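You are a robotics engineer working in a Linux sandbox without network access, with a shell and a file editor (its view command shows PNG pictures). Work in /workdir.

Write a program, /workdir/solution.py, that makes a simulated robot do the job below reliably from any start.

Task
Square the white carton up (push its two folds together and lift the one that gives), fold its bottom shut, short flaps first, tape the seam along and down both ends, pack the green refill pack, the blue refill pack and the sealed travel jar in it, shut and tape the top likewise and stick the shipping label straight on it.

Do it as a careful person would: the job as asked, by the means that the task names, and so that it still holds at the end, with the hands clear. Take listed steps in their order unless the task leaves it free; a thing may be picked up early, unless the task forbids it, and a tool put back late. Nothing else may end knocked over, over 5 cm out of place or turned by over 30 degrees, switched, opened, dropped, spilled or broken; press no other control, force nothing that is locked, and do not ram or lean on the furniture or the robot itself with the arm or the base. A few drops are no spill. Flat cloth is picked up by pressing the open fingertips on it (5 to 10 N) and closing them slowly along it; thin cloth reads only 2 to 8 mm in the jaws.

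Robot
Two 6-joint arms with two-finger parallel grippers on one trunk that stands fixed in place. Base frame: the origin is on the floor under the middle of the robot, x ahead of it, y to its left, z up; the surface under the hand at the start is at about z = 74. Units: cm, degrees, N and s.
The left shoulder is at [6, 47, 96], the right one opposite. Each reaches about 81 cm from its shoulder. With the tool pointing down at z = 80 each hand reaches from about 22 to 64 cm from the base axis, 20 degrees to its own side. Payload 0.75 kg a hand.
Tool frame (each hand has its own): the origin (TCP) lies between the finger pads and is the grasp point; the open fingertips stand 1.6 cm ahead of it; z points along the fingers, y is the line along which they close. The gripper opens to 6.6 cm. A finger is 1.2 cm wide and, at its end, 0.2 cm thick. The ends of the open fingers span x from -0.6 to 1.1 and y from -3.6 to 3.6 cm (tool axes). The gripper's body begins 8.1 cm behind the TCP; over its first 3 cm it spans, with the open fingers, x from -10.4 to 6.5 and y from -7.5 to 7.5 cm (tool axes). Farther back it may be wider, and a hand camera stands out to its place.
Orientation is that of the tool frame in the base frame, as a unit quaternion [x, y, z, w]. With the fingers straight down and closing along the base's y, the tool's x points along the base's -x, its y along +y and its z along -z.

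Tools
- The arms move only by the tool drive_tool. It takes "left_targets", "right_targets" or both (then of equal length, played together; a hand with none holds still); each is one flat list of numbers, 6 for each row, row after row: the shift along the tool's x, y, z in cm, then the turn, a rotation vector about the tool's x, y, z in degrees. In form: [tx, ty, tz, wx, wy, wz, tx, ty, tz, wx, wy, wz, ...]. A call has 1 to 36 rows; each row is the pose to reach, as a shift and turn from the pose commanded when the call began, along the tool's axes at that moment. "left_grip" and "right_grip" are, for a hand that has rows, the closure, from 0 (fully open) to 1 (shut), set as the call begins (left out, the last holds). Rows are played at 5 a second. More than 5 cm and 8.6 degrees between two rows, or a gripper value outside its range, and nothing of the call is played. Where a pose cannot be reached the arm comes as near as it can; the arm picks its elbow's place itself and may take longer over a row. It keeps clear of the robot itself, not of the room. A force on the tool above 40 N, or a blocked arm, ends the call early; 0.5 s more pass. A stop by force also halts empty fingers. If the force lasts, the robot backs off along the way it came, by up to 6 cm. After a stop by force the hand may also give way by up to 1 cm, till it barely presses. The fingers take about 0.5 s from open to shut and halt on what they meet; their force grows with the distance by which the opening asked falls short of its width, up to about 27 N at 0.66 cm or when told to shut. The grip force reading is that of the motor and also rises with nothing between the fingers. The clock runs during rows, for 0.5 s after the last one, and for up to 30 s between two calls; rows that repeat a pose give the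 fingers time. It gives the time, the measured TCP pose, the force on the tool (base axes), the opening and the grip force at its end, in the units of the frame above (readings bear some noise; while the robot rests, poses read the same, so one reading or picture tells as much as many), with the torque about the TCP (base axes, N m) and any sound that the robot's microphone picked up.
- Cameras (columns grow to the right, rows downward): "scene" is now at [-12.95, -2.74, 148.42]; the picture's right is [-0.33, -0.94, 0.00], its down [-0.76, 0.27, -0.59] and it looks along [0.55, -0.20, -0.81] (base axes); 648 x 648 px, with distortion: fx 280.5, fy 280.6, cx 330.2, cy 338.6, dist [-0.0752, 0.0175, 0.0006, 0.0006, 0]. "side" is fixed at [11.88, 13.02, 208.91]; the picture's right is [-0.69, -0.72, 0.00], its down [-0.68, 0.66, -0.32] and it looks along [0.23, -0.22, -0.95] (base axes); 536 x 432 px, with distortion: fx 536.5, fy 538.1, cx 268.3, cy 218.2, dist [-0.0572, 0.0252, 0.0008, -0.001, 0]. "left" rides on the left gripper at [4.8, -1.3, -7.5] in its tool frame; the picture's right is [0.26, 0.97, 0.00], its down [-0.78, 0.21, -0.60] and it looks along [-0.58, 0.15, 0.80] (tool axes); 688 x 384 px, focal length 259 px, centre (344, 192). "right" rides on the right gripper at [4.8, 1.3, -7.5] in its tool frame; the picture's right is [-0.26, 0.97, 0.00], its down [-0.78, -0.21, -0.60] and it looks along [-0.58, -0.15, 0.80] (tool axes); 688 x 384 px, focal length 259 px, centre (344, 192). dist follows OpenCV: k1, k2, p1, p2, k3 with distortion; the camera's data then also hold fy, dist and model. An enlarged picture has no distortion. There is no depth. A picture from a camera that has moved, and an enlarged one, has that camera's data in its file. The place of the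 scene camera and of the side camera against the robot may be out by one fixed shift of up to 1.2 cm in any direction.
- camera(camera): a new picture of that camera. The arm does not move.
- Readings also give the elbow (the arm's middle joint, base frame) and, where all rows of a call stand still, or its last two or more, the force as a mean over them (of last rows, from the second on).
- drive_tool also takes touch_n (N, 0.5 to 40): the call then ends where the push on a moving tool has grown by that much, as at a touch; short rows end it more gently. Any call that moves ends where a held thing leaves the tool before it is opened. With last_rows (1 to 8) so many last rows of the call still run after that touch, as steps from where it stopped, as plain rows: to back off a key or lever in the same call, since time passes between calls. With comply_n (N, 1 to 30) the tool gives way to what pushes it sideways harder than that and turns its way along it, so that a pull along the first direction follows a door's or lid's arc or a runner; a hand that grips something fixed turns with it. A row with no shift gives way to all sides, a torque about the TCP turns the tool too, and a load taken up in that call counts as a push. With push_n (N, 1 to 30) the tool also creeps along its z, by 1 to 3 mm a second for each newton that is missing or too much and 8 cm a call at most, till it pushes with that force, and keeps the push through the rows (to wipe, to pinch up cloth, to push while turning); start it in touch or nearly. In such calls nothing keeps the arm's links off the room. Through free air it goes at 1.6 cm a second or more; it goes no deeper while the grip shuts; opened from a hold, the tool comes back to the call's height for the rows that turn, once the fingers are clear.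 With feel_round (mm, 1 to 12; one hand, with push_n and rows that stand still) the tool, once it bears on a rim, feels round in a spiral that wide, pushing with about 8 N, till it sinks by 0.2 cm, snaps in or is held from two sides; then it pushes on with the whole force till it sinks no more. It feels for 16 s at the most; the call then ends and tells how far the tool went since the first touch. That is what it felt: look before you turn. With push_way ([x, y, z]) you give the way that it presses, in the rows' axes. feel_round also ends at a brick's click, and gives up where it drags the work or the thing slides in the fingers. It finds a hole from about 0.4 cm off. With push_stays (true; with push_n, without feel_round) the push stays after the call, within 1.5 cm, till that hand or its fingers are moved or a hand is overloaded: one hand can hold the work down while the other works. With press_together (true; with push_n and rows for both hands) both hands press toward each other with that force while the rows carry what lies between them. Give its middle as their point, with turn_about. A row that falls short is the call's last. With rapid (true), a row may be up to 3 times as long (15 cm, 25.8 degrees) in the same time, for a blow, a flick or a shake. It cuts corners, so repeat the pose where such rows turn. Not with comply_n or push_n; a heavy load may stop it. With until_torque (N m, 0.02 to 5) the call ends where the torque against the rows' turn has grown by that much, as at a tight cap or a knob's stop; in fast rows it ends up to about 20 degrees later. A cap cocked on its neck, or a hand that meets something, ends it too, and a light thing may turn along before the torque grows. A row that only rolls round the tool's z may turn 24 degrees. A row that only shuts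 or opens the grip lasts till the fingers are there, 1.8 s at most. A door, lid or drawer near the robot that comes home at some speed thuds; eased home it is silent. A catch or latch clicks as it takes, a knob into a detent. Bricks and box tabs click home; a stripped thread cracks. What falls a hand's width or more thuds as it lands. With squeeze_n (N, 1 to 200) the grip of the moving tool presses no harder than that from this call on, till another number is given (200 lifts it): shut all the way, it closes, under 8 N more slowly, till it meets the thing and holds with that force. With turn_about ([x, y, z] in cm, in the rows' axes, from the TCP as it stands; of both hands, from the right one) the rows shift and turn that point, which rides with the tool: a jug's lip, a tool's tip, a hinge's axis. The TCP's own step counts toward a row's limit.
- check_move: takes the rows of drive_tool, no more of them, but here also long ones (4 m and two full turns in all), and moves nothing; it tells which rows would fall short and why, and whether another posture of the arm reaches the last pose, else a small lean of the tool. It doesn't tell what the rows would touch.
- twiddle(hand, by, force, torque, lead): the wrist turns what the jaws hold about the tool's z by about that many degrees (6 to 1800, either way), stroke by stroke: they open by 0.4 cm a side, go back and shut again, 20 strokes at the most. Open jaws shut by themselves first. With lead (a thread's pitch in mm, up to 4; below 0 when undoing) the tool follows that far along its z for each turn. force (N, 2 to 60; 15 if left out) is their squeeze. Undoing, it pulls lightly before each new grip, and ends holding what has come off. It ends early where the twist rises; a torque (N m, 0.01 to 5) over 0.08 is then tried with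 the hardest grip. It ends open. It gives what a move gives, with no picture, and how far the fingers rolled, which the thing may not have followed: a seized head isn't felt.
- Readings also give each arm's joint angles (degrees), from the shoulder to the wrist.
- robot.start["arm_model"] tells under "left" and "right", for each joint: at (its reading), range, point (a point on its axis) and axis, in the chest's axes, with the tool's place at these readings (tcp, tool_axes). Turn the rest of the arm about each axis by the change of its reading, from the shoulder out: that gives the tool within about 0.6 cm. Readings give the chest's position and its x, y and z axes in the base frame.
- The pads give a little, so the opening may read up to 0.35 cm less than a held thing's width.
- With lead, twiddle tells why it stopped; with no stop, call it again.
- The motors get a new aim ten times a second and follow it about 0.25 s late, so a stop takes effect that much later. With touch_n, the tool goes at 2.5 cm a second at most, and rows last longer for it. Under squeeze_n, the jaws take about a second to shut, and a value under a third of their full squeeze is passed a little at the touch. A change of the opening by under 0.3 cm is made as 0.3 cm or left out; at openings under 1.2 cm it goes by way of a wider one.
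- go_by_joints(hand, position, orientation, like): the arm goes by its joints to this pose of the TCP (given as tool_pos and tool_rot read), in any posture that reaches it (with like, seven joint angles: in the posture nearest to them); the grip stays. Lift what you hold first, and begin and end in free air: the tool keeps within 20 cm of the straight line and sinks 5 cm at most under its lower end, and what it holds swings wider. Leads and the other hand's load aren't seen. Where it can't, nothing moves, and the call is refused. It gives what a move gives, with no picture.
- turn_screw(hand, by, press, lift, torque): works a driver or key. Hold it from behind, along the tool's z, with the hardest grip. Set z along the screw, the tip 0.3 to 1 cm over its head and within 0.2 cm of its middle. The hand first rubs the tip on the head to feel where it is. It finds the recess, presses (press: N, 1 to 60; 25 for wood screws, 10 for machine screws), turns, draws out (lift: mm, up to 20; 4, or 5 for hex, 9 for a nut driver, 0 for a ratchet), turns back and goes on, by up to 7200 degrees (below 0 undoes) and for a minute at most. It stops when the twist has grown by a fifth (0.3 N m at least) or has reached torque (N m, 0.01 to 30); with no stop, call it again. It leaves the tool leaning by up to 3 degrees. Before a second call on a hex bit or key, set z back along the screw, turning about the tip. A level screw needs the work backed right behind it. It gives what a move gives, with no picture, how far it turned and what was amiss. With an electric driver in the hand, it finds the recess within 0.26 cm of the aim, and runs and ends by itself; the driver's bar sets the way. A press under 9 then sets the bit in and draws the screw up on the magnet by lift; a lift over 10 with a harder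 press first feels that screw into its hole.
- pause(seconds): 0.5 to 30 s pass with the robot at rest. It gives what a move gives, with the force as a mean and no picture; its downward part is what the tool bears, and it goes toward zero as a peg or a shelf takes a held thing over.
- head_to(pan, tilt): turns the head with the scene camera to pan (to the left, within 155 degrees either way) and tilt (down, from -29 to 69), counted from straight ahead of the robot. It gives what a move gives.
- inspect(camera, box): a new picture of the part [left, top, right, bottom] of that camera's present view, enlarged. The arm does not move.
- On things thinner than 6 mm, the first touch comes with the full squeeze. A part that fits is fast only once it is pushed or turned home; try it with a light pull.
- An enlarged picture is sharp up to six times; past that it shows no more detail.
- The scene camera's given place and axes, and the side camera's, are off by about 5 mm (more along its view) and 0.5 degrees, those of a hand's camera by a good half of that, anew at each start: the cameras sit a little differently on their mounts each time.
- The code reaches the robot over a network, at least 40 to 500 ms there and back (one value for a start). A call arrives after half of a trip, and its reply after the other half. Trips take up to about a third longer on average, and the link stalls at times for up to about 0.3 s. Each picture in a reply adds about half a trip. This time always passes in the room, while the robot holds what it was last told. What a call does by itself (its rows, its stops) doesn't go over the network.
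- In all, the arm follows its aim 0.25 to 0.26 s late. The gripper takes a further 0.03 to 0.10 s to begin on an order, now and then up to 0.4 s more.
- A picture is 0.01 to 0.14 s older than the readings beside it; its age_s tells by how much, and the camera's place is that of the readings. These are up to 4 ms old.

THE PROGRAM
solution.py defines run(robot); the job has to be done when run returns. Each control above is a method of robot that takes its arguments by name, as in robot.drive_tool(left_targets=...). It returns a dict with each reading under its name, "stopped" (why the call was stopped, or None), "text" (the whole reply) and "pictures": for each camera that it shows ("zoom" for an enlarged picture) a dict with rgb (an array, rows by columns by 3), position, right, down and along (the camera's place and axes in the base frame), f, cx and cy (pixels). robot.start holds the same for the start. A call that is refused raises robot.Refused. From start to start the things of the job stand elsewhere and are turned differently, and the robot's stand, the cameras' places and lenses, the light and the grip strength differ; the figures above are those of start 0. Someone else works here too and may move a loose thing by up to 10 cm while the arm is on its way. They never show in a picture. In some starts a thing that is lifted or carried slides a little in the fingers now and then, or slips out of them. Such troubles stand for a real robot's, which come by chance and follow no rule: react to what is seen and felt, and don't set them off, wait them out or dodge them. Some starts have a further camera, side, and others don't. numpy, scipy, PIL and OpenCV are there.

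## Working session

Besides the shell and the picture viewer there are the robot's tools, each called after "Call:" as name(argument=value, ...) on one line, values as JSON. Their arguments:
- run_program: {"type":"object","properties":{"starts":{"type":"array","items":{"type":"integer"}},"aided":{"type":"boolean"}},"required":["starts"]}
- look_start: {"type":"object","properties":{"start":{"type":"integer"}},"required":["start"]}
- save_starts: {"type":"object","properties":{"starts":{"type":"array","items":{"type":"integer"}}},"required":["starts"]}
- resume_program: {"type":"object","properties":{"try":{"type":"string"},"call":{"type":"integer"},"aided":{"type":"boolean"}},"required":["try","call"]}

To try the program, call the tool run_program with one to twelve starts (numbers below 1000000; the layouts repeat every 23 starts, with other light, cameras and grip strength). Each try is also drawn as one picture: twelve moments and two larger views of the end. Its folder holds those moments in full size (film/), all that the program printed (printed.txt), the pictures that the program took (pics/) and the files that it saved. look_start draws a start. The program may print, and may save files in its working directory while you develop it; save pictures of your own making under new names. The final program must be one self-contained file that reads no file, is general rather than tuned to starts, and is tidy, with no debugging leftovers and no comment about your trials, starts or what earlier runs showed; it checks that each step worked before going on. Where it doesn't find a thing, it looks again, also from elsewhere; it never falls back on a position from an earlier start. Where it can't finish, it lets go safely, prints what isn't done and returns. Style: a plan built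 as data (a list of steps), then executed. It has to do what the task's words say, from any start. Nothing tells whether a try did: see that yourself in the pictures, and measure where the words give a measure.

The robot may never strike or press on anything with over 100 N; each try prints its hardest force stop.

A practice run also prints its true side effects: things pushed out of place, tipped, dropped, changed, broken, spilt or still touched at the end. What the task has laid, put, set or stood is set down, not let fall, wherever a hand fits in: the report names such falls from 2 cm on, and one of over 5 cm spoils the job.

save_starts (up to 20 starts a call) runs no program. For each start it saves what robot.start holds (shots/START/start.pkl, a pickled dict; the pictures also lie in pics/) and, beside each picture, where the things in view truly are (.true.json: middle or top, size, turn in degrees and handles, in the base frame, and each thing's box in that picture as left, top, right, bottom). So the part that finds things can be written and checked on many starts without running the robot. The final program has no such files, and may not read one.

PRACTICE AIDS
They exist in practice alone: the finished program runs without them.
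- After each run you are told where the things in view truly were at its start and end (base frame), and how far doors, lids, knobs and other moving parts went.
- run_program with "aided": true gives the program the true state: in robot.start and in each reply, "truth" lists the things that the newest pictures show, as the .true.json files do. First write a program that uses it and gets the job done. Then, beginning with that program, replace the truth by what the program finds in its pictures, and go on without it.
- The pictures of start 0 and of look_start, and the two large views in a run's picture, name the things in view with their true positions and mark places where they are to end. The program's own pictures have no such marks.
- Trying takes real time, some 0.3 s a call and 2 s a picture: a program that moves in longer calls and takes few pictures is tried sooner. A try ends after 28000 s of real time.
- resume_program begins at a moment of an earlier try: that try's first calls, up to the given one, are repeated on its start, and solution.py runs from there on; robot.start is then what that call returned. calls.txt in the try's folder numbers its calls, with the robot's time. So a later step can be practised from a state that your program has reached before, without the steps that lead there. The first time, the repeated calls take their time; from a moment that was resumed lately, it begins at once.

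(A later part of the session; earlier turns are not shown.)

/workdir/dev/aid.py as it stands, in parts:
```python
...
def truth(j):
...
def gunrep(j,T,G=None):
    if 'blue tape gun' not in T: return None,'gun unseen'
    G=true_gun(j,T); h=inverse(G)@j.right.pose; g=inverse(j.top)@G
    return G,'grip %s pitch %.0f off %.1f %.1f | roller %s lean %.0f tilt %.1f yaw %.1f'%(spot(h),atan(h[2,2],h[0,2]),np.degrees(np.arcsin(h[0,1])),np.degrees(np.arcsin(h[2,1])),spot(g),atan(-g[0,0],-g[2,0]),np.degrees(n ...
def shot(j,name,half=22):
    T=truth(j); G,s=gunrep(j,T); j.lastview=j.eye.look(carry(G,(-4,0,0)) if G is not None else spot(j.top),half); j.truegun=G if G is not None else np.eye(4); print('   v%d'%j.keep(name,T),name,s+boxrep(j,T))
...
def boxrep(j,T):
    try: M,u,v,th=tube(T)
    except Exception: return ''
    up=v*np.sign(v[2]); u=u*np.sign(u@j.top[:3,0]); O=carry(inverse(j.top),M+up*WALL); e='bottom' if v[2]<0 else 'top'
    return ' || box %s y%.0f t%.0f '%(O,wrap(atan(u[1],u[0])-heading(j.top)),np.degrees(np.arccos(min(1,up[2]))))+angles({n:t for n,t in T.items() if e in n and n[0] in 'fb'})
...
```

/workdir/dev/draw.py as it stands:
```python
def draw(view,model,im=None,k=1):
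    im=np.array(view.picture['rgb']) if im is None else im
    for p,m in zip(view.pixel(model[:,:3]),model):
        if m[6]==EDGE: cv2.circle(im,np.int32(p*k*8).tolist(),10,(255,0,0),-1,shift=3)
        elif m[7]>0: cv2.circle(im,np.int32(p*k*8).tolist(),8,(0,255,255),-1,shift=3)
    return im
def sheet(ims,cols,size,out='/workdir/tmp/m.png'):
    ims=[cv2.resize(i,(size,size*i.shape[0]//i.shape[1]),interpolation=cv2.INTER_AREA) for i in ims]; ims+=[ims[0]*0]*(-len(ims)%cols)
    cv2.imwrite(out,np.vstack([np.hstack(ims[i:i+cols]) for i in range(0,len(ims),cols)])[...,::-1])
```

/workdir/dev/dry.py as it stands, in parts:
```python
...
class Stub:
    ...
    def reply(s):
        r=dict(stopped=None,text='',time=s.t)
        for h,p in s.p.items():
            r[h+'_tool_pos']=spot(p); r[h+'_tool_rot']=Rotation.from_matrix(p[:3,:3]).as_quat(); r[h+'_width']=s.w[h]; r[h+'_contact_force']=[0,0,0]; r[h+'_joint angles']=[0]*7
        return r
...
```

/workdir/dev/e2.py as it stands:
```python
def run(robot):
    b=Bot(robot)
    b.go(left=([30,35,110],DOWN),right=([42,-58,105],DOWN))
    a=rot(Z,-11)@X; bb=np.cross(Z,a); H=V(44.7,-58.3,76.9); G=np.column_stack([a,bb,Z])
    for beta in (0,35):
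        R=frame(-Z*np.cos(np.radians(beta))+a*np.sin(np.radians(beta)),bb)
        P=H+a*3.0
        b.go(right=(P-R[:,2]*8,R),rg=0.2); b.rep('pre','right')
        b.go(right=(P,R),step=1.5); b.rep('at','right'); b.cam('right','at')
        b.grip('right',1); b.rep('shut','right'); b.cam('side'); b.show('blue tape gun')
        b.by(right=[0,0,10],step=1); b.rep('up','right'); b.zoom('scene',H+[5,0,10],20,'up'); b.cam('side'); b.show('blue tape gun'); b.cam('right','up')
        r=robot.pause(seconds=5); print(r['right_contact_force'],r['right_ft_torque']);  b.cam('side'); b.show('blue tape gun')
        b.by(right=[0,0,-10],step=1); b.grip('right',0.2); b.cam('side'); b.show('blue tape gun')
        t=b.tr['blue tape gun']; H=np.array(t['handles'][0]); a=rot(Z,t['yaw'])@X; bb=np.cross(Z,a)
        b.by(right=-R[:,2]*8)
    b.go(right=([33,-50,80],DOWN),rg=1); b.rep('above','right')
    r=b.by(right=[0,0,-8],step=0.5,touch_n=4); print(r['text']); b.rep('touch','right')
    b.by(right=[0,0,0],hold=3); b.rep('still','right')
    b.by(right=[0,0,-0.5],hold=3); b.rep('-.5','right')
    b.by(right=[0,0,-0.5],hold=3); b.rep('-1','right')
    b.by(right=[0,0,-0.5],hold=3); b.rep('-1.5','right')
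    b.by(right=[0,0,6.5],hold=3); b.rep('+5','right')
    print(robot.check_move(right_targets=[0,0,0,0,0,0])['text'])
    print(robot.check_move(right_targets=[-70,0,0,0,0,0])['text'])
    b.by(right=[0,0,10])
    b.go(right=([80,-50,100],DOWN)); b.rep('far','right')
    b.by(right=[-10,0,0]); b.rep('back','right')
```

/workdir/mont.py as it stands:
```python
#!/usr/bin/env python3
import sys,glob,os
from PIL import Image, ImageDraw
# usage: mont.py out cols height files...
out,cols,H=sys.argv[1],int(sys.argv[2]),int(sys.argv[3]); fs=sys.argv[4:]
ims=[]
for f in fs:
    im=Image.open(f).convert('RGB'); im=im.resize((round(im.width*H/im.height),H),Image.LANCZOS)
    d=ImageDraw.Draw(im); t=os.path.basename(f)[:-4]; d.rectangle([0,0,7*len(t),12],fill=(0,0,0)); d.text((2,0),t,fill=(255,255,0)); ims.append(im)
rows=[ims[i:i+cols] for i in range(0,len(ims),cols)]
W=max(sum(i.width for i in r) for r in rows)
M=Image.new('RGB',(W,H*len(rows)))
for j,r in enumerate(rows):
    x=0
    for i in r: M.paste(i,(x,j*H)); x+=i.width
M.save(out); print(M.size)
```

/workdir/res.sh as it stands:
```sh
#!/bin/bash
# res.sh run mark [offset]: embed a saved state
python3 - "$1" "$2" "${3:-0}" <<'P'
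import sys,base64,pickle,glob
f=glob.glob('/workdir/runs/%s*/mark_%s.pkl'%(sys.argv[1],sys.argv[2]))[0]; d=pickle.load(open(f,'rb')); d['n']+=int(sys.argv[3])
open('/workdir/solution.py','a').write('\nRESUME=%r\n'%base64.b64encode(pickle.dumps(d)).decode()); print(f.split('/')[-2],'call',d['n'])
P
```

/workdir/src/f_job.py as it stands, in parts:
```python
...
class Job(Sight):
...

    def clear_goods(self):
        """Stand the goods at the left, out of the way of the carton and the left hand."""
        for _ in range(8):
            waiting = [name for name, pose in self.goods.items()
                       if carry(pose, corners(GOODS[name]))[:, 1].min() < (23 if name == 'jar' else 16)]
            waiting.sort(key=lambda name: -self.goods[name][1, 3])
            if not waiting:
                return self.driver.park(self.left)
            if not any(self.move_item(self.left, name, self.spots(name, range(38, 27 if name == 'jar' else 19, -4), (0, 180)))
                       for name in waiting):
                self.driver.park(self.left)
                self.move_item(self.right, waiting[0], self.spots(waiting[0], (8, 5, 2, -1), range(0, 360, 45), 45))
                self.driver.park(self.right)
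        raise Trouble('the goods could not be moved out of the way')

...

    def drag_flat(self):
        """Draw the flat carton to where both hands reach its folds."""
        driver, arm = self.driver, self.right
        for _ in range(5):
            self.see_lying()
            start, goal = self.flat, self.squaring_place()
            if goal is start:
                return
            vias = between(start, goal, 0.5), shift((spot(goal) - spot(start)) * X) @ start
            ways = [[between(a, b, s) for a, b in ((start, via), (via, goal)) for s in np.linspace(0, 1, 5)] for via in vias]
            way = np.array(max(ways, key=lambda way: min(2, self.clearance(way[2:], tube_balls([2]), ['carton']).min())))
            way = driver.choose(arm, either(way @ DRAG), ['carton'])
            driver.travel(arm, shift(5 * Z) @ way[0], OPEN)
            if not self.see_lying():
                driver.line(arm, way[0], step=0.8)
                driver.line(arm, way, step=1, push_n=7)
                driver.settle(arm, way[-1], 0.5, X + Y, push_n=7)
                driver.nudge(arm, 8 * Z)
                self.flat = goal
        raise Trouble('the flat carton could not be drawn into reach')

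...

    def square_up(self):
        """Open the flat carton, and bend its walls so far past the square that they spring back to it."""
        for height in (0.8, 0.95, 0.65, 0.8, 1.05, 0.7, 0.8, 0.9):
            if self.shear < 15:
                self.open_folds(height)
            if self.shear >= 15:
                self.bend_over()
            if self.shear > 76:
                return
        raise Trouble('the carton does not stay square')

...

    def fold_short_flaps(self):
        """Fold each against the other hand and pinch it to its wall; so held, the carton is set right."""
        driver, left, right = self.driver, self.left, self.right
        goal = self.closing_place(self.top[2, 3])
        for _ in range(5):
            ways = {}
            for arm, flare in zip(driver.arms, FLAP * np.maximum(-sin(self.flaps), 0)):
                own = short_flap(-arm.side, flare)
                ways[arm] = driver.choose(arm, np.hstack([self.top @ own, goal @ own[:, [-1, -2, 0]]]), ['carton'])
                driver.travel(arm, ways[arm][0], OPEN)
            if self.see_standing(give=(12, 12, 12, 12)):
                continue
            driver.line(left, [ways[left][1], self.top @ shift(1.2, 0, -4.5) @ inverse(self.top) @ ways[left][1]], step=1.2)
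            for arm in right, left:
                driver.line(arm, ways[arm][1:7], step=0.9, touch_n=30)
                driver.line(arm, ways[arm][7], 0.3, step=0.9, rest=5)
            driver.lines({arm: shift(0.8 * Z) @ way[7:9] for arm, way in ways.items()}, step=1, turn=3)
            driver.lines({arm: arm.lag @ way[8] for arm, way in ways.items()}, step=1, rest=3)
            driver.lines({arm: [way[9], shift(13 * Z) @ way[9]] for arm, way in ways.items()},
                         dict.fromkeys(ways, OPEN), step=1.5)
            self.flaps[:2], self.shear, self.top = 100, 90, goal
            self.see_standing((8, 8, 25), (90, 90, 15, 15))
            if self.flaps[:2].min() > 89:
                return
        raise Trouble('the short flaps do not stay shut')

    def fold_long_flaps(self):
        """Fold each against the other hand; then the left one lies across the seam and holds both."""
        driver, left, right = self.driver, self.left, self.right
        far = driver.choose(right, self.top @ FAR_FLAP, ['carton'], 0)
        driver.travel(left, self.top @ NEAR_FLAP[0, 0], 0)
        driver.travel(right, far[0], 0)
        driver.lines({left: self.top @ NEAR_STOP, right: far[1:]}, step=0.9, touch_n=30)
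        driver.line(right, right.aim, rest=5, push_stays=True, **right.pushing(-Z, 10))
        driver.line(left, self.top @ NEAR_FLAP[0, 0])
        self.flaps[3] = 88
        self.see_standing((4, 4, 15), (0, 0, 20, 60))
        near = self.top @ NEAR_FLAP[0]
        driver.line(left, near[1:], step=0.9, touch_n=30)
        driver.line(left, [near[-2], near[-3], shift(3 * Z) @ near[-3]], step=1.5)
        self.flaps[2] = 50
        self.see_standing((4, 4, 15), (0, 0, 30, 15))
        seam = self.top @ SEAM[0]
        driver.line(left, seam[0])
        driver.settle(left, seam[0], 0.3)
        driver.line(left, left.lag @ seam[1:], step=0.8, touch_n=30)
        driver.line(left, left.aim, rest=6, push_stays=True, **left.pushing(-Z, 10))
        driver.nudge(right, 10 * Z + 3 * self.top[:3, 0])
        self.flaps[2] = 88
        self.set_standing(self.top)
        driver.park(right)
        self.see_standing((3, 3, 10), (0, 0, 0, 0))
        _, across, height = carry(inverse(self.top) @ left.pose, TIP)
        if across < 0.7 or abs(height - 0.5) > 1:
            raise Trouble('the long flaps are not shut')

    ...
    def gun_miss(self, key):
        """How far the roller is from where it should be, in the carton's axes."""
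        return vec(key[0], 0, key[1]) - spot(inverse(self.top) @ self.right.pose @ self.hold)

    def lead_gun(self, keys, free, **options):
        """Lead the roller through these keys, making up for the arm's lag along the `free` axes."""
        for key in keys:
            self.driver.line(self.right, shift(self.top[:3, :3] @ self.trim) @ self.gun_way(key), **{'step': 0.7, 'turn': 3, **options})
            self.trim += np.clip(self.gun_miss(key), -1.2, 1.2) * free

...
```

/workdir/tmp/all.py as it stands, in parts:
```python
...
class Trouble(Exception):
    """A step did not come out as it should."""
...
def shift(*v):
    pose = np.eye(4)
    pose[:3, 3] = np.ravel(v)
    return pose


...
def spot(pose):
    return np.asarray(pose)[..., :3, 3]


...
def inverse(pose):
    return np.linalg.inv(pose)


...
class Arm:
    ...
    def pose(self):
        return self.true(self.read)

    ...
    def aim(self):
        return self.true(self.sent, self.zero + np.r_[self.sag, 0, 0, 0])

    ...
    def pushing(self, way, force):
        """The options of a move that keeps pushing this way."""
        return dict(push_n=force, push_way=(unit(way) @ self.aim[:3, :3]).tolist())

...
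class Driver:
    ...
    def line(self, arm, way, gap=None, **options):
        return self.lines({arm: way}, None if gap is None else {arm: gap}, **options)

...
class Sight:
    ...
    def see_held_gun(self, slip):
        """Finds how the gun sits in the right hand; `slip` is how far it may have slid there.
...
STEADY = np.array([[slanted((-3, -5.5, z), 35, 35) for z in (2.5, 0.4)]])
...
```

```bash
cd /workdir && cat dev/aid.py dv.sh dev/dry.py; cat tmp/t2.py; cat runs/106_start12/printed.txt | tail -50
```

```text
import pickle,base64,time,json,io,zlib
from PIL import Image
np.set_printoptions(precision=1,suppress=True,linewidth=170)
class Count:
    def __init__(s,r,n=0): s._r=r; s.n=n; s.start=r.start; s.Refused=r.Refused; s.T={}; s.time=r.start['time']; s.note(r.start)
    def note(s,r):
        s.time=r.get('time',s.time); s.fresh=r.get('truth') or []
        for t in s.fresh: s.T[t['name'].replace('white carton ','')]=dict(t,time=s.time)
    def __getattr__(s,k):
        f=getattr(s._r,k)
        def g(**kw):
            s.n+=1; r=f(**kw); s.note(r)
            ex=[l for l in r.get('text','').split('\n') if 'heard' in l or 'reach' in l]
            if (r.get('stopped') and 'as was asked' not in r['stopped']) or ex: print('   [%d %s]'%(s.n,k),(r.get('stopped') or '').replace('the force on the tool passed its limit','F').replace('stopped in ','')[:70],[e[:110] for e in ex])
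            if 0: print('   push',[(h[0],r[h+'_contact_force']) for h in('left','right') if h+'_targets' in kw],[l[:200] for l in r['text'].split('\n') if 'push' in l])
            return r
        return g
def P(T): return '(%.1f %.1f %.1f y%.0f)'%(*spot(T),heading(T))
def rep(j,tag,*arms):
    for a in arms or j.driver.arms: print('  ',tag,a.name[0],'tip',carry(a.pose,TIP),'err',spot(a.pose)-spot(a.aim),'F',a.force,'w',a.gap,'ease %.1f'%a.ease(a.pose))
def truth(j):
    r=j.driver.robot; T={}; j.packs={}
    for c in('scene','side'):
        try: r.camera(camera=c)
        except Exception: continue
        for t in r.fresh:
            T[t['name'].replace('white carton ','')]=t
            if t['name']=='refill pack': j.packs[tuple(t['centre'])]=t
    return T
def snap(j,name,point=None,half=22):
    if point is None: point=spot(j.top) if hasattr(j,'top') else carry(j.flat,(6,0,5))
    v=j.eye.look(point,half); j.k=getattr(j,'k',0)+1; n='v%03d_%s'%(j.k,name); Image.fromarray(np.asarray(v.picture['rgb'])).save(n+'.png')
    meta=dict(pic={k:x for k,x in v.picture.items() if k!='rgb'},fix=j.eye.fix,truth=j.driver.robot.fresh,arms=[(a.name,a.pose,a.gap,a.load) for a in j.driver.arms],state={k:x for k,x in j.__dict__.items() if k in('flat','top','shear','gun','goods','edge','hold')},blocks=j.driver.blocks)
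    pickle.dump(meta,open(n+'.pkl','wb')); return v
def angles(T): return ' '.join('%s=%d'%(''.join(x[0] for x in n.split()),t['now']) for n,t in sorted(T.items()) if 'now' in t)
def tube(T):
    """centre, u along front wall, v toward top flaps, shear"""
    g=lambda n:np.array(T[n]['centre']) if n in T else None
    w=[n for n in('left wall','right wall','back wall') if n in T]
    th=T[w[0]]['now'] if w[0]!='back wall' else 180-T[w[0]]['now']; v=-unit(T[w[0]]['axis'])
    n=[n for n in T if n.endswith('flap') and n.startswith(('front','back'))][0]
    u=unit(T[n]['axis'])*(1 if n.startswith('front')==('top' in n) else -1); e=u*cos(th)+np.cross(u,v)*sin(th)
    M=[c+d for c,d in((g('white carton'),e*7.5+np.cross(u,v)*.175),(g('back wall'),-e*7.5-np.cross(u,v)*.175)) if c is not None]
    if not M: M=[c+d for c,d in((g('left wall'),u*END),(g('right wall'),-u*END)) if c is not None]
    return np.mean(M,0),u,v,th
def true_gun(j,T):
    t=T['blue tape gun']; H=np.array(t['handles'][0]); d=unit(np.array(t['centre'])-H)
    y0=j.right.pose[:3,1] if len(j.right.load) or t['tilt']>3 else np.cross(Z,d); y0=unit(y0-d*(d@y0)); best=None
    for y1 in(y0,-y0):
      for ph in np.arange(-15,15.1,0.25):
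        y=spin(d,ph)[:3,:3]@y1; a=d*cos(10.5)-y*sin(10.5); bb=y*cos(10.5)+d*sin(10.5); n=np.cross(a,bb)
        e=wrap(atan(a[1],a[0])-t['yaw'])**2*(a[0]**2+a[1]**2)+(np.degrees(np.arccos(np.clip(n[2],-1,1)))-t['tilt'])**2+0.003*ph*ph+(50 if bb[1]<0 else 0)
        if best is None or e<best[0]: best=(e,a,bb,n)
    e,a,bb,n=best; return frame(H+a*23.15-bb*3.8,n,bb)
def tcar(j):
    T=truth(j)
    try:
        M,u,v,th=tube(T); return M,u,v,th,T
    except Exception: return None,None,None,None,T
LOG=[]
_play=Driver.play
def play(d,paths,*a,**k):
    r=_play(d,paths,*a,**k)
    for arm in paths:
        if not arm.adrift: LOG.append((arm.name,arm.sent,arm.read,arm.force,np.array(d.reply[arm.name+'_ft_torque']),len(arm.load)))
    if getattr(d,'loud',0): print('     [%d]'%d.robot.n,*['%s tip %s err %s F %s w %.1f'%(a.name[0],carry(inverse(d.ref())@a.pose,TIP),(spot(a.pose)-spot(a.aim))@d.ref()[:3,:3],a.force@d.ref()[:3,:3],a.gap) for a in paths],'' if r else 'STOP')
    return r
Driver.play=play
def loud(j,on=1): j.driver.loud=on; Driver.ref=lambda d:j.top if hasattr(j,'top') else j.flat
class Aided(Job):
    def see_item_from(j,arm,name):
        old=j.goods[name]; r=Job.see_item_from(j,arm,name); print('   v%d hand'%j.keep('hand'),name,P(old),'->',P(j.goods[name]),'q %.2f'%j.quality); return r
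    def features(j,*a,**k):
        f=Job.features(j,*a,**k); j.lastview=f.view; return f
    def keep(j,name,T=None):
        v=j.lastview; j.k=getattr(j,'k',0)+1; n='v%03d_%s'%(j.k,name); Image.fromarray(np.asarray(v.picture['rgb'])).save(n+'.png')
        meta=dict(pic={k:x for k,x in v.picture.items() if k!='rgb'},fix=j.eye.fix,truth=T,arms=[(a.name,a.pose,a.gap,a.load) for a in j.driver.arms],state={k:x for k,x in j.__dict__.items() if isinstance(x,(np.ndarray,float,int,dict))},blocks=j.driver.blocks)
        pickle.dump(meta,open(n+'.pkl','wb')); return j.k
    def see_all(j):
        Job.see_all(j); print('edge %.1f'%j.edge,'gun',P(j.gun),'label',P(j.label),[P(g) for g in j.goods.values()])
    def see_item(j,name,*a):
        old=j.goods[name]; m=Job.see_item(j,name,*a)
        if m and not a: print('   moved',name,P(old),P(j.goods[name]))
        return m
    def see_lying(j,*a):
        try: return Job.see_lying(j,*a)
        finally:
            M,u,v,th,T=tcar(j); k=j.keep('lying',T); s=''
            if M is not None: C=M-u*7.5*cos(th); s='true (%.1f %.1f y%.0f) z %.1f sh %.0f'%(C[0],C[1],atan(u[1],u[0]),M[2],th)
            print('   v%d lying'%k,P(j.flat),'sh %.0f q %.2f'%(j.shear,j.quality),s)
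    def see_standing(j,*a,**kw):
        try: return Job.see_standing(j,*a,**kw)
        finally:
            M,u,v,th,T=tcar(j); k=j.keep('top',T); s=''
            if M is not None:
                up=v*np.sign(v[2]); u=u*np.sign(u@j.top[:3,0]); O=M+up*WALL; e='bottom' if v[2]<0 else 'top'
                s='true (%.1f %.1f y%.0f) z %.1f tilt %.0f sh %.0f '%(O[0],O[1],atan(u[1],u[0]),O[2],np.degrees(np.arccos(min(1,up[2]))),th)+angles({n:t for n,t in T.items() if e in n})
            print('   v%d top'%k,P(j.top),'sh %.0f'%j.shear,j.flaps.round(),'q %.2f'%j.quality,s)
def gunrep(j,T,G=None):
    if 'blue tape gun' not in T: return None,'gun unseen'
    G=true_gun(j,T); h=inverse(G)@j.right.pose; g=inverse(j.top)@G
    return G,'grip %s pitch %.0f off %.1f %.1f | roller %s lean %.0f tilt %.1f yaw %.1f'%(spot(h),atan(h[2,2],h[0,2]),np.degrees(np.arcsin(h[0,1])),np.degrees(np.arcsin(h[2,1])),spot(g),atan(-g[0,0],-g[2,0]),np.degrees(np.arcsin(g[2,2])),np.degrees(np.arcsin(g[0,2])))
def shot(j,name,half=22):
    T=truth(j); G,s=gunrep(j,T); j.lastview=j.eye.look(carry(G,(-4,0,0)) if G is not None else spot(j.top),half); j.truegun=G if G is not None else np.eye(4); print('   v%d'%j.keep(name,T),name,s+boxrep(j,T))
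Aided.shot=shot
def _sgf(j,arm):
    old=j.gun; r=Job.see_gun_from(j,arm); k=j.keep('hand'); T=truth(j); print('   v%d hand gun'%k,P(old),'->',P(j.gun),'q %.2f'%j.quality,'true',P(true_gun(j,T)) if 'blue tape gun' in T else ''); return r
Aided.see_gun_from=_sgf
def _shg(j,*a):
    try: Job.see_held_gun(j,*a)
    finally:
        T=truth(j); G,s=gunrep(j,T); j.truegun=G if G is not None else np.eye(4); g=j.right.pose@j.hold; h=inverse(j.hold)
        print('   v%d held'%j.keep('held',T),'q %.2f'%j.quality,'err',(spot(g)-spot(j.truegun))@j.top[:3,:3],s)
Aided.see_held_gun=_shg
def boxrep(j,T):
    try: M,u,v,th=tube(T)
    except Exception: return ''
    up=v*np.sign(v[2]); u=u*np.sign(u@j.top[:3,0]); O=carry(inverse(j.top),M+up*WALL); e='bottom' if v[2]<0 else 'top'
    return ' || box %s y%.0f t%.0f '%(O,wrap(atan(u[1],u[0])-heading(j.top)),np.degrees(np.arccos(min(1,up[2]))))+angles({n:t for n,t in T.items() if e in n and n[0] in 'fb'})
def mark(j,i):
    r=j.driver.robot; keep=j.calibration.sightings,j.eye.whole; j.driver.robot=j.eye.robot=None; j.calibration.sightings=[]
    w=j.eye.whole=View(dict(j.eye.whole.picture,rgb=np.zeros((648,648,3),np.uint8)),j.eye.fix); reply=j.driver.reply; j.driver.reply={k:x for k,x in reply.items() if k not in('pictures','truth')}
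    own=lambda o:{k:x for k,x in o.__dict__.items() if k not in('driver','eye','calibration','left','right','arms','whole','robot','sightings','touches') and not isinstance(x,(View,Arm))}
    st=dict(n=r.n,i=i,job=own(j),driver=own(j.driver),left=own(j.left),right=own(j.right),eye=own(j.eye),pic={k:x for k,x in w.picture.items() if k!='rgb'})
    pickle.dump(st,open('mark_%s.pkl'%i,'wb')); j.driver.robot=j.eye.robot=r; j.calibration.sightings,j.eye.whole=keep; j.driver.reply=reply
def begin(robot,cls):
    if 'RESUME' not in globals(): return cls(Count(robot)),0
    st=pickle.loads(base64.b64decode(RESUME)); r=Count(robot,st['n']); j=cls.__new__(cls); j.__dict__.update(st['job'])
    d=j.driver=Driver.__new__(Driver); d.__dict__.update(st['driver']); d.robot=r; d.left,d.right=d.arms=j.left,j.right=Arm('left'),Arm('right'); j.left.__dict__.update(st['left']); j.right.__dict__.update(st['right'])
    e=j.eye=Eye.__new__(Eye); e.__dict__.update(st['eye']); e.robot=r; e.whole=View(dict(st['pic'],rgb=np.zeros((648,648,3),np.uint8)),e.fix); j.calibration=Calibration(d,e)
    if 'sag' not in st['left']: j.left.sag=j.right.sag=vec(0,.55,.35,0,0,0)
    return j,st['i']
def run(robot):
    j,i0=begin(robot,Aided); loud(j,0)
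    for i,(name,*args) in list(enumerate(STEPS))[i0:]:
        t0=time.process_time(); loud(j,name in globals().get('LOUD',()))
        try: (getattr(j,name) if hasattr(j,name) else lambda *a:globals()[name](j,*a))(*args)
        except Trouble as e: print('TROUBLE',name,e); rep(j,'at'); snap(j,'trouble',half=30); return
        pickle.dump(LOG,open('log.pkl','wb')); mark(j,i+1); print('#%d %s done: call %d t=%.0f cpu %.0f margin %.1f'%(i+1,name,j.driver.robot.n,j.driver.robot.time,time.process_time()-t0,getattr(j,'margin',0)))
#!/bin/bash
# dv.sh steps.py [run mark]
cat src/[a-f]*.py dev/aid.py "$1" > solution.py; python3 -m py_compile solution.py || exit
[ -n "$2" ] && ./res.sh $2 $3
exit 0
import glob,pickle,sys,time,traceback
src=''.join(open(f).read() for f in sorted(glob.glob('/workdir/src/[a-f]*.py'))); exec(compile(src,'/workdir/tmp/all.py','exec')); open('/workdir/tmp/all.py','w').write(src)
exec(open('/workdir/dev/draw.py').read())
np.set_printoptions(precision=1,suppress=True,linewidth=170)
def P(T): return '(%.1f %.1f %.1f y%.0f)'%(*spot(T),heading(T))
class Stub:
    def __init__(s,poses):
        s.p=dict(poses); s.w={'left':6.6,'right':6.6}; s.t=0; s.hold={'left':0,'right':0}; s.start=s.reply(); s.n=0
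    def reply(s):
        r=dict(stopped=None,text='',time=s.t)
        for h,p in s.p.items():
            r[h+'_tool_pos']=spot(p); r[h+'_tool_rot']=Rotation.from_matrix(p[:3,:3]).as_quat(); r[h+'_width']=s.w[h]; r[h+'_contact_force']=[0,0,0]; r[h+'_joint angles']=[0]*7
        return r
    def drive_tool(s,**k):
        s.n+=1
        for h in s.p:
            if h+'_targets' in k:
                rows=np.reshape(k[h+'_targets'],(-1,6)); T=[np.eye(4)]+[screw(r[:3],r[3:]) for r in rows]
                assert len(rows)<=36
                assert max(strides(a,b,5,8.6) for a,b in zip(T,T[1:]))<=1,'row too long'
                s.p[h]=s.p[h]@T[-1]; n=len(rows)
            if h+'_grip' in k: s.w[h]=max(6.6*(1-k[h+'_grip']),s.hold[h])
        s.t+=n*.2+.7; return s.reply()
    def go_by_joints(s,**k): return s.reply()
    def pause(s,**k): return s.reply()
def load(run,mark,cls):
    st=pickle.load(open(glob.glob('/workdir/runs/%s*/mark_%s.pkl'%(run,mark))[0],'rb')); j=cls.__new__(cls); j.__dict__.update(st['job'])
    d=j.driver=Driver.__new__(Driver); d.__dict__.update(st['driver']); d.left,d.right=d.arms=j.left,j.right=Arm('left'),Arm('right'); j.left.__dict__.update(st['left']); j.right.__dict__.update(st['right'])
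    d.robot=Stub({a.name:a.sent for a in d.arms}); d.note(d.robot.start)
    e=j.eye=Eye.__new__(Eye); e.__dict__.update(st['eye']); e.whole=View(dict(st['pic'],rgb=np.zeros((648,648,3),np.uint8)),e.fix)
    return j
class Dry(Job):
    def see_item(j,*a): return False
    def see_item_from(j,*a): return True
    def see_gun(j,*a): return False
    def see_gun_from(j,*a): return True
    def shot(j,*a): pass
    def see_held_gun(j,*a): pass
    def grip_gun(j):
        j.driver.robot.hold['right']=2.2; Job.grip_gun(j)
    def see_lying(j,spread=None,give=0):
        j.set_lying(j.flat,j.shear); return False
    def see_standing(j,*a,**k): j.set_standing(j.top); return False
    def take(j,arm,name,grasp):
        j.driver.robot.hold[arm.name]=2*GOODS[name][1]-.15
        try: return Job.take(j,arm,name,grasp)
        finally: j.driver.robot.hold[arm.name]=0
    def stand_up(j):
        j.driver.robot.hold['right']=.3; Job.stand_up(j); j.driver.robot.hold['right']=0
sys.path.insert(0,'/workdir/dev'); import lay
def fresh(s,cls):
    T=lay.truth(s); st=pickle.load(open('/workdir/shots/%d/start.pkl'%s,'rb')); j=cls.__new__(cls)
    d=j.driver=Driver(Stub({'left':frame((22,52,108),-Z,Y),'right':frame((22,-70,108),-Z,Y)})); j.left,j.right=d.arms; j.goods={}; j.shear=2
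    for a in d.arms: a.adrift=False
    e=j.eye=Eye.__new__(Eye); e.fix=np.zeros(6); e.whole=View(st['pictures']['scene'],e.fix); e.look=lambda *a:e.whole; Sight.see_table(j)
    for n,t in zip(('green pack','blue pack'),[t for n,t in T.items() if n.startswith('refill')]): j.set_item(n,level(*t['centre'],t['yaw']))
    j.set_item('jar',level(*T['sealed travel jar']['centre'],0)); t=T['shipping label']; j.set_label(level(*t['centre'],wrap(t['yaw']+90,180)))
    if 'white carton' not in T: t=T['white carton back wall'] if 'white carton back wall' in T else None; y=T['white carton inside']['yaw']; T['white carton']=dict(centre=vec(*T['white carton inside']['top'])+5.5*vec(cos(y+90),sin(y+90),0),yaw=y)
    t=T['white carton']; j.set_lying(level(*t['centre'][:2],74,t['yaw']),2)
    if 'blue tape gun' in T: t=T['blue tape gun']; j.gun=level(*t['handles'][0][:2],74+GUN_HEIGHT,t['yaw'])@shift(23.15,-3.8,0)
    else: j.gun=level(64,-64,76.9,0)
    d.blocks['gun']=(j.gun@shift(-14,5,0),vec(15.5,6.7,GUN_HEIGHT))
    far=carry(j.flat,[(-END,14,0),(26,14,0)]); d.blocks['leaflet']=(shift(max(min(far[:,0].max()+1,62),j.edge+38)+15,far[:,1].mean(),87),vec(15,26,14))
    return j
def dryrun(starts,steps,cls=Dry):
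    for s in starts:
        j=fresh(s,cls); out='%2d e%.0f'%(s,j.edge); t0=time.time()
        for name,*a in steps:
            j.margin=None
            try: getattr(j,name)(*a)
            except Trouble as e: out+=' !!%s: %s'%(name,e); break
            if j.margin is not None: out+=' %s %s m%.1f'%(name[:5],P(j.top if hasattr(j,'top') else j.flat).replace(' 74.0','').replace(' 93.7','').replace(' 86.3',''),j.margin)
        print(out,'t%.0f cpu%.0f'%(j.driver.robot.t,time.time()-t0),flush=True)
exec(open('/workdir/dev/dry.py').read())
def why(j,arm,ways,skip=()):
    ways=np.array(ways); d=j.driver
    for w in ways.reshape(-1,*ways.shape[-3:]):
        b=arm.balls(w,OPEN); g={n:box_gap(x,b).min() for n,x in [('plat',PLATFORM),('mast',MAST),*d.blocks.items()] if n not in skip}; g['table']=(b[...,6:,2]-b[...,6:,3]).min()-74; n=min(g,key=g.get)
        print('  ease',arm.ease(w),'q5',arm.joints(w)[:,4].round(),'q6',arm.joints(w)[:,5].round(),'r',norm(arm.wrist(w)).round(),n,'%.1f'%g[n])
   v22 hand gun (55.6 -54.9 76.9 y11) -> (56.2 -54.8 76.9 y12) q 0.85 true (55.5 -55.7 76.9 y10)
#8 take_gun done: call 232 t=504 cpu 1 margin 2.4
   v23 held q 0.84 err [ 0.2  0.5 -0.3] grip [-23.6   3.6   0.1] pitch 22 off -0.6 0.5 | roller [19.9  1.6  3.7] lean 33 tilt 3.0 yaw 0.9
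   v24 held q 0.81 err [ 0.4 -0.2 -0.2] grip [-23.6   3.5  -0.2] pitch 21 off -0.3 -0.0 | roller [-14.8  -0.3  -3.6] lean 17 tilt -0.0 yaw -0.6
#9 reach_wall done: call 244 t=523 cpu 2 margin 2.4
(-11, -6.5, 12) [-23.6   3.6  -0.1] pitch 22 off 0.2 -0.2 | roller [-12.   -0.2  -7.2] lean 12 tilt -0.1 yaw 0.4 || box [-0.1  0.7 -0.2] y0 t1 bbf=91 fbf=86 0.24
(-9, -6.5, 9) [-23.6   3.7  -0.1] pitch 21 off 3.4 -0.0 | roller [-12.   -0.3  -6.9] lean 14 tilt 0.1 yaw 1.0 || box [-0.1  0.7 -0.2] y0 t1 bbf=91 fbf=86 0.85
(-8, -6.5, 7) [-23.7   3.7  -0.2] pitch 20 off 4.8 0.2 | roller [-12.    0.1  -6.3] lean 14 tilt 1.0 yaw 0.5 || box [-0.1  0.7 -0.2] y0 t1 bbf=91 fbf=86 0.88
(-7, -6.5, 5) [-23.7   3.7  -0.1] pitch 21 off 5.8 -0.2 | roller [-12.    0.   -6.2] lean 14 tilt 0.1 yaw 0.8 || box [-0.   0.8 -0.2] y0 t1 bbf=91 fbf=86 1.17
   [258 drive_tool]  ['heard: rip']
-5.5 [-23.6   3.7  -0.1] pitch 20 off 6.0 -1.4 | roller [-12.    1.2  -5. ] lean 14 tilt 0.8 yaw 2.2 || box [-0.   0.8 -0.2] y0 t1 bbf=91 fbf=86 1.45
-4 [-23.7   3.7  -0.1] pitch 20 off 5.9 -0.5 | roller [-12.    1.3  -3.8] lean 14 tilt 1.0 yaw 1.8 || box [-0.   0.8 -0.2] y0 t1 bbf=91 fbf=86 1.72
   [264 drive_tool]  ['heard: rip']
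-2.5 [-23.7   3.8  -0.1] pitch 20 off 6.6 0.0 | roller [-12.1   0.9  -2.4] lean 15 tilt 1.1 yaw 1.5 || box [-0.   0.8 -0.2] y0 t1 bbf=91 fbf=86 1.76
   [267 drive_tool]  ['heard: rip']
-1 [-23.7   3.7  -0.1] pitch 20 off 6.5 1.9 | roller [-12.1   1.1  -0.8] lean 15 tilt 2.0 yaw -0.5 || box [-0.   0.8 -0.2] y0 t1 bbf=91 fbf=86 1.61
   [270 drive_tool]  ['heard: snap']
   v25 held q 0.84 err [ 0.2 -0.  -0.4] grip [-23.8   3.6   0. ] pitch 19 off 1.8 -0.7 | roller [-11.5   0.6   2.2] lean 20 tilt 2.0 yaw 2.6
   v26 corner grip [-24.1   3.7  -0.1] pitch 18 off 6.0 -1.0 | roller [-12.2   0.2   1.1] lean 24 tilt 0.1 yaw 0.5 || box [-0.   0.8 -0.1] y0 t1 bbf=91 fbf=87
#10 wall done: call 281 t=559 cpu 2 margin 2.4
left up [-24.6   3.9   0. ] pitch 18 off 6.3 0.7 | roller [-12.   -0.2  -1.4] lean 23 tilt -0.0 yaw -1.4 || box [ 0.  -4.8 -0.2] y5 t2 bbf=79 fbf=77 0.69
   v27 steady grip [-24.1   3.7   0. ] pitch 18 off 6.3 1.7 | roller [-11.7  -0.1  -1.4] lean 23 tilt 0.1 yaw -2.6 || box [ 0.3 -4.6 -0.3] y5 t2 bbf=90 fbf=87
(-7, 1.3, 20) [-24.2   3.6  -0. ] pitch 18 off 9.2 2.1 | roller [-11.6  -0.7  -1.8] lean 30 tilt 0.2 yaw -2.2 || box [ 0.4 -4.6 -0.3] y5 t2 bbf=90 fbf=87 1.58
(-4, 1.3, 28) [-24.5   3.6   0.1] pitch 20 off 18.6 0.2 | roller [-11.6  -0.5  -1.4] lean 49 tilt -2.0 yaw -0.0 || box [ 0.5 -4.6 -0.3] y4 t2 bbf=90 fbf=87 1.83
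(-1, 1.3, 30) [-25.9   3.6   0.1] pitch 22 off 29.5 0.6 | roller [-11.1   0.1  -1.1] lean 61 tilt -2.1 yaw -0.8 || box [ 1.  -4.5 -0.3] y4 t2 bbf=90 fbf=88 1.35
(3, 1.3, 30) [-28.1   4.3   0.3] pitch 24 off 38.2 0.7 | roller [-11.1   0.6  -0.9] lean 69 tilt -1.0 yaw -0.8 || box [ 1.  -4.5 -0.3] y4 t2 bbf=90 fbf=88 0.96
(7, 1.3, 30) [-28.3   4.4   0.5] pitch 15 off 43.7 4.4 | roller [-9.1  2.6  1. ] lean 75 tilt 9.1 yaw 0.7 || box [ 1.  -4.5 -0.3] y4 t2 bbf=90 fbf=88 1.73
(10, 1.3, 30) [-28.3   4.5   0.5] pitch 11 off 44.9 4.8 | roller [-6.2  3.1  1.3] lean 77 tilt 12.1 yaw 2.5 || box [ 1.  -4.5 -0.3] y4 t2 bbf=90 fbf=88 1.53
   v28 end grip [-28.3   4.5   0.5] pitch 11 off 44.9 4.8 | roller [-6.2  3.1  1.3] lean 77 tilt 12.1 yaw 2.5 || box [ 1.  -4.5 -0.3] y4 t2 bbf=90 fbf=88
#11 seam done: call 310 t=590 cpu 1 margin 2.4
   v29 held q 0.56 err [ 5.1  4.3 -3.8] grip [-29.8   3.6   0.5] pitch 13 off 1.9 -0.7 | roller [9.4 2.8 1. ] lean 68 tilt 2.9 yaw 5.3
near [-29.9   3.5   0.4] pitch 10 off -6.1 0.0 | roller [11.1 -3.6  1. ] lean 69 tilt 1.0 yaw -6.7 || box [ 1.  -4.5 -0.3] y4 t2 bbf=90 fbf=88 0.07
on [-29.9   3.5   0.4] pitch 11 off -7.4 0.0 | roller [ 9.2 -3.9  0.9] lean 72 tilt 1.9 yaw -7.4 || box [ 1.  -4.5 -0.3] y4 t2 bbf=90 fbf=88 -0.46
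push [-29.9   3.5   0.4] pitch 11 off -7.5 -0.5 | roller [ 6.9 -3.9  1. ] lean 72 tilt 1.2 yaw -7.2 || box [ 1.  -4.5 -0.3] y4 t2 bbf=90 fbf=88 -0.41
   v30 held q 0.89 err [ 1.   1.2 -1.4] grip [-30.    3.4   0.4] pitch 11 off -7.6 -0.5 | roller [ 6.9 -3.9  1. ] lean 72 tilt 1.1 yaw -7.3
-1 [-29.9   3.4   0.3] pitch 12 off -6.8 0.2 | roller [ 6.  -2.1  0.9] lean 67 tilt -0.1 yaw -3.4 || box [ 1.  -4.5 -0.3] y4 t2 bbf=90 fbf=88 -0.02
-2.5 [-29.9   3.6   0.3] pitch 14 off -3.0 0.7 | roller [ 5.5 -2.2  1. ] lean 70 tilt 1.0 yaw -5.5 || box [ 1.  -4.5 -0.3] y4 t2 bbf=90 fbf=88 0.25
-4 [-29.9   3.7   0.3] pitch 13 off 0.3 -0.2 | roller [ 4.6 -2.4  0.9] lean 73 tilt 0.1 yaw -4.1 || box [ 1.  -4.5 -0.3] y4 t2 bbf=90 fbf=88 0.58
-5.5 [-29.8   3.7   0.3] pitch 13 off 3.0 -0.0 | roller [ 4.1 -2.4  0.7] lean 76 tilt 0.1 yaw -4.1 || box [ 1.  -4.5 -0.3] y4 t2 bbf=90 fbf=88 0.89
   v31 down grip [-29.8   3.7   0.3] pitch 13 off 3.0 -0.0 | roller [ 4.1 -2.4  0.7] lean 76 tilt 0.1 yaw -4.1 || box [ 1.  -4.5 -0.3] y4 t2 bbf=90 fbf=88
55 [-29.8   3.7   0.3] pitch 13 off 5.2 0.0 | roller [ 2.5 -2.7  0.9] lean 70 tilt -1.2 yaw -3.9 || box [ 1.  -4.5 -0.3] y4 t2 bbf=90 fbf=88 0.86
45 [-29.7   3.8   0.3] pitch 14 off 7.3 0.7 | roller [ 0.6 -2.9  1. ] lean 63 tilt -1.9 yaw -4.7 || box [ 1.  -4.5 -0.3] y4 t2 bbf=90 fbf=88 0.85
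35 [-29.7   3.8   0.3] pitch 15 off 10.1 1.4 | roller [-0.9 -2.8  1. ] lean 55 tilt -1.9 yaw -5.1 || box [ 1.  -4.5 -0.3] y4 t2 bbf=90 fbf=88 0.71
25 [-29.6   3.8   0.3] pitch 19 off 10.4 2.1 | roller [-1.  -2.6  1. ] lean 46 tilt -2.0 yaw -5.6 || box [ 1.  -4.5 -0.3] y4 t2 bbf=91 fbf=88 0.42
   v32 off grip [-29.6   3.7   0.3] pitch 11 off 6.5 1.2 | roller [ 7.7 -1.8  1.1] lean 41 tilt -0.1 yaw -3.0 || box [ 1.  -4.5 -0.3] y4 t2 bbf=91 fbf=88
#12 finish done: call 360 t=645 cpu 3 margin 2.4
```

```bash
cd /workdir && ls runs/106_start12 && python3 mont.py tmp/m.png 3 520 runs/106_start12/v024_held.png runs/106_start12/v025_held.png runs/106_start12/v026_corner.png && cat src/a_geo.py | head -130
```

```text
calls.txt
film
film.png
log.pkl
mark_10.pkl
mark_11.pkl
mark_12.pkl
mark_8.pkl
mark_9.pkl
pics
printed.txt
solution.py
v022_hand.pkl
v022_hand.png
v023_held.pkl
v023_held.png
v024_held.pkl
v024_held.png
v025_held.pkl
v025_held.png
v026_corner.pkl
v026_corner.png
v027_steady.pkl
v027_steady.png
v028_end.pkl
v028_end.png
v029_held.pkl
v029_held.png
v030_held.pkl
v030_held.png
v031_down.pkl
v031_down.png
v032_off.pkl
v032_off.png
(1560, 520)
"""Square, shut, tape, pack and label a carton with two arms and the scene camera.

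Lengths are in cm and angles in degrees; a pose is a 4 x 4 matrix in the base frame.
The job is the list PLAN at the end of this file.
"""
from itertools import product

import cv2
import numpy as np
from scipy.optimize import least_squares
from scipy.sparse.csgraph import dijkstra
from scipy.spatial.transform import Rotation

X, Y, Z = np.eye(3)
TABLE = 74.0


class Trouble(Exception):
    """A step did not come out as it should."""


# ---------------------------------------------------------------- geometry

def vec(*values):
    return np.array(values, float)


def unit(v):
    return np.asarray(v, float) / np.linalg.norm(v, axis=-1, keepdims=True)


def norm(v):
    return np.linalg.norm(v, axis=-1)


def cos(angle):
    return np.cos(np.radians(angle))


def sin(angle):
    return np.sin(np.radians(angle))


def atan(y, x):
    return np.degrees(np.arctan2(y, x))


def wrap(angle, period=360):
    return (angle + period / 2) % period - period / 2


def shift(*v):
    pose = np.eye(4)
    pose[:3, 3] = np.ravel(v)
    return pose


def spin(axis, angle, at=None):
    """Turn about an axis through the point `at`; many angles give many poses."""
    x, y, z = unit(axis)
    cross = np.array([[0, -z, y, 0], [z, 0, -x, 0], [-y, x, 0, 0], [0, 0, 0, 0]])
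    angle = np.asarray(angle, float)[..., None, None]
    pose = np.eye(4) + sin(angle) * cross + (1 - cos(angle)) * (cross @ cross)
    return pose if at is None else shift(at) @ pose @ shift(-np.asarray(at))


def screw(move, turn):
    """The pose with this shift and this rotation vector."""
    pose = np.eye(4) + np.zeros(np.shape(move)[:-1] + (1, 1))
    pose[..., :3, :3], pose[..., :3, 3] = Rotation.from_rotvec(turn, degrees=True).as_matrix(), move
    return pose


def frame(point, z, y):
    """The pose at `point` with this z axis and its y axis as near to `y` as can be."""
    pose, z = shift(point), unit(z)
    x = unit(np.cross(y, z))
    pose[:3, :3] = np.column_stack([x, np.cross(z, x), z])
    return pose


def level(x, y, z, yaw):
    return shift(x, y, z) @ spin(Z, yaw)


def spot(pose):
    return np.asarray(pose)[..., :3, 3]


def heading(pose):
    return atan(pose[1, 0], pose[0, 0])


def inverse(pose):
    return np.linalg.inv(pose)


def carry(pose, points):
    return np.asarray(points, float) @ np.swapaxes(pose[..., :3, :3], -1, -2) + (
        spot(pose) if pose.ndim == 2 else spot(pose)[..., None, :])


def turn_of(pose):
    return Rotation.from_matrix(pose[..., :3, :3]).as_rotvec(degrees=True)


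def between(a, b, share):
    return shift(share * (spot(b) - spot(a))) @ a @ screw(0 * Z, share * turn_of(inverse(a) @ b))


def strides(a, b, step, turn):
    """How many rows it takes from one pose to another."""
    return max(norm(spot(b) - spot(a)) / step, norm(turn_of(inverse(a) @ b)) / turn)


def corners(half):
    return np.array(list(product(*[(-h, h) for h in half])), float)


def box_gap(box, balls):
    """The gap between a box (pose, half sizes) and balls (x, y, z, radius)."""
    pose, half = box
    over = np.abs((balls[..., :3] - spot(pose)) @ pose[:3, :3]) - half
    return norm(np.maximum(over, 0)) + np.minimum(over.max(-1), 0) - balls[..., 3]
```

View /workdir/tmp/m.png

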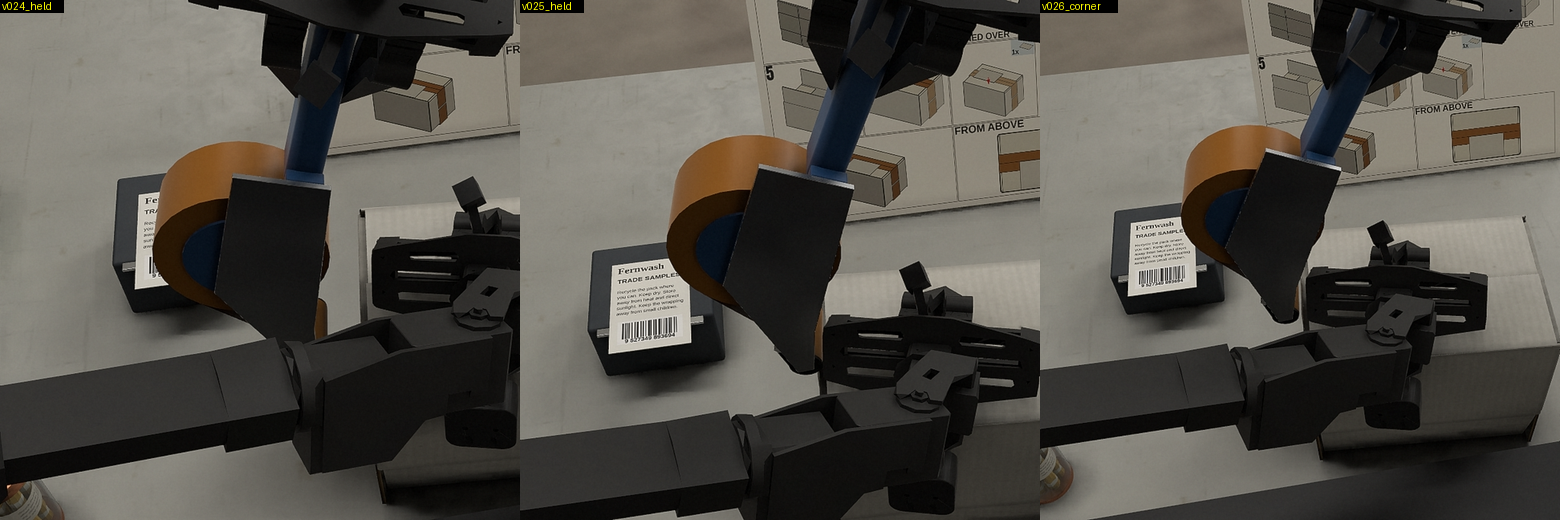

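```bash
cd /workdir && cat > dev/s1.py <<'EOF'
STEPS=[('survey',),('clear_goods',),('drag_flat',),('square_up',),('stand_up',),('fold_short_flaps',),('fold_long_flaps',),('take_gun',),('reach_wall',),('wall',),('seam',),('finish',)]
def say(j,k):
    T=truth(j); print(k,'fk',spot(inverse(j.top)@j.right.pose@j.hold),gunrep(j,T)[1][5:].replace(' tilt',' t').replace(' yaw',' y')+boxrep(j,T),j.driver.reply['right_ft_torque'][0])
def wall(j):
    d,left,right=j.driver,j.left,j.right; along=j.top[:3,0]
    d.line(left,shift(-1.2*along)@left.aim,rest=8,push_stays=True,**left.pushing(-Z,16))
    for k in ((-11,-6.5,12),(-9,-6.5,9),(-8,-6.5,7),(-7,-6.5,5)): j.lead_gun([k],Y)
    for z in (-5.5,-4,-2.5,-1): j.lead_gun([(-7,z,5)],Y+Z,step=0.5)
    say(j,z)
    for z in np.arange(-0.5,3,0.5):
        j.lead_gun([(-7,z,5)],Y,step=0.25,rest=2); say(j,z)
        if j.gun_miss((-7,z))[0]<1.3: break
    j.see_held_gun(0.4)
    d.line(right,right.aim,rest=10,push_stays=True,**right.pushing(-Z,7)); j.shot('corner')
def seam(j):
    d,left,right=j.driver,j.left,j.right
    steady=j.top@STEADY[0]
    d.line(left,shift(5*Z)@left.aim,step=1.5); say(j,'left up')
    d.line(left,[shift(3*Z)@steady[0],steady[0]],step=1.5)
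    d.line(left,steady[1],step=0.8)
    d.line(left,left.aim,rest=6,push_stays=True,**left.pushing(-Z,14)); j.shot('steady')
    for k in ((-6,1.3,12),(-4,1.3,18),(-1,1.3,20),(3,1.3,25),(7,1.3,30),(10,1.3,40)):
        j.trim[2]=spot(right.aim@j.hold)[2]-j.top[2,3]-1.3
        j.lead_gun([k],X+Y,**right.pushing(-Z,7)); say(j,k)
        if j.gun_miss(k)[0]>3: raise Trouble('stuck')
    j.shot('end')
def finish(j):
    pass
EOF
./dv.sh dev/s1.py 106 9
```

```text
106_start12 call 244
```

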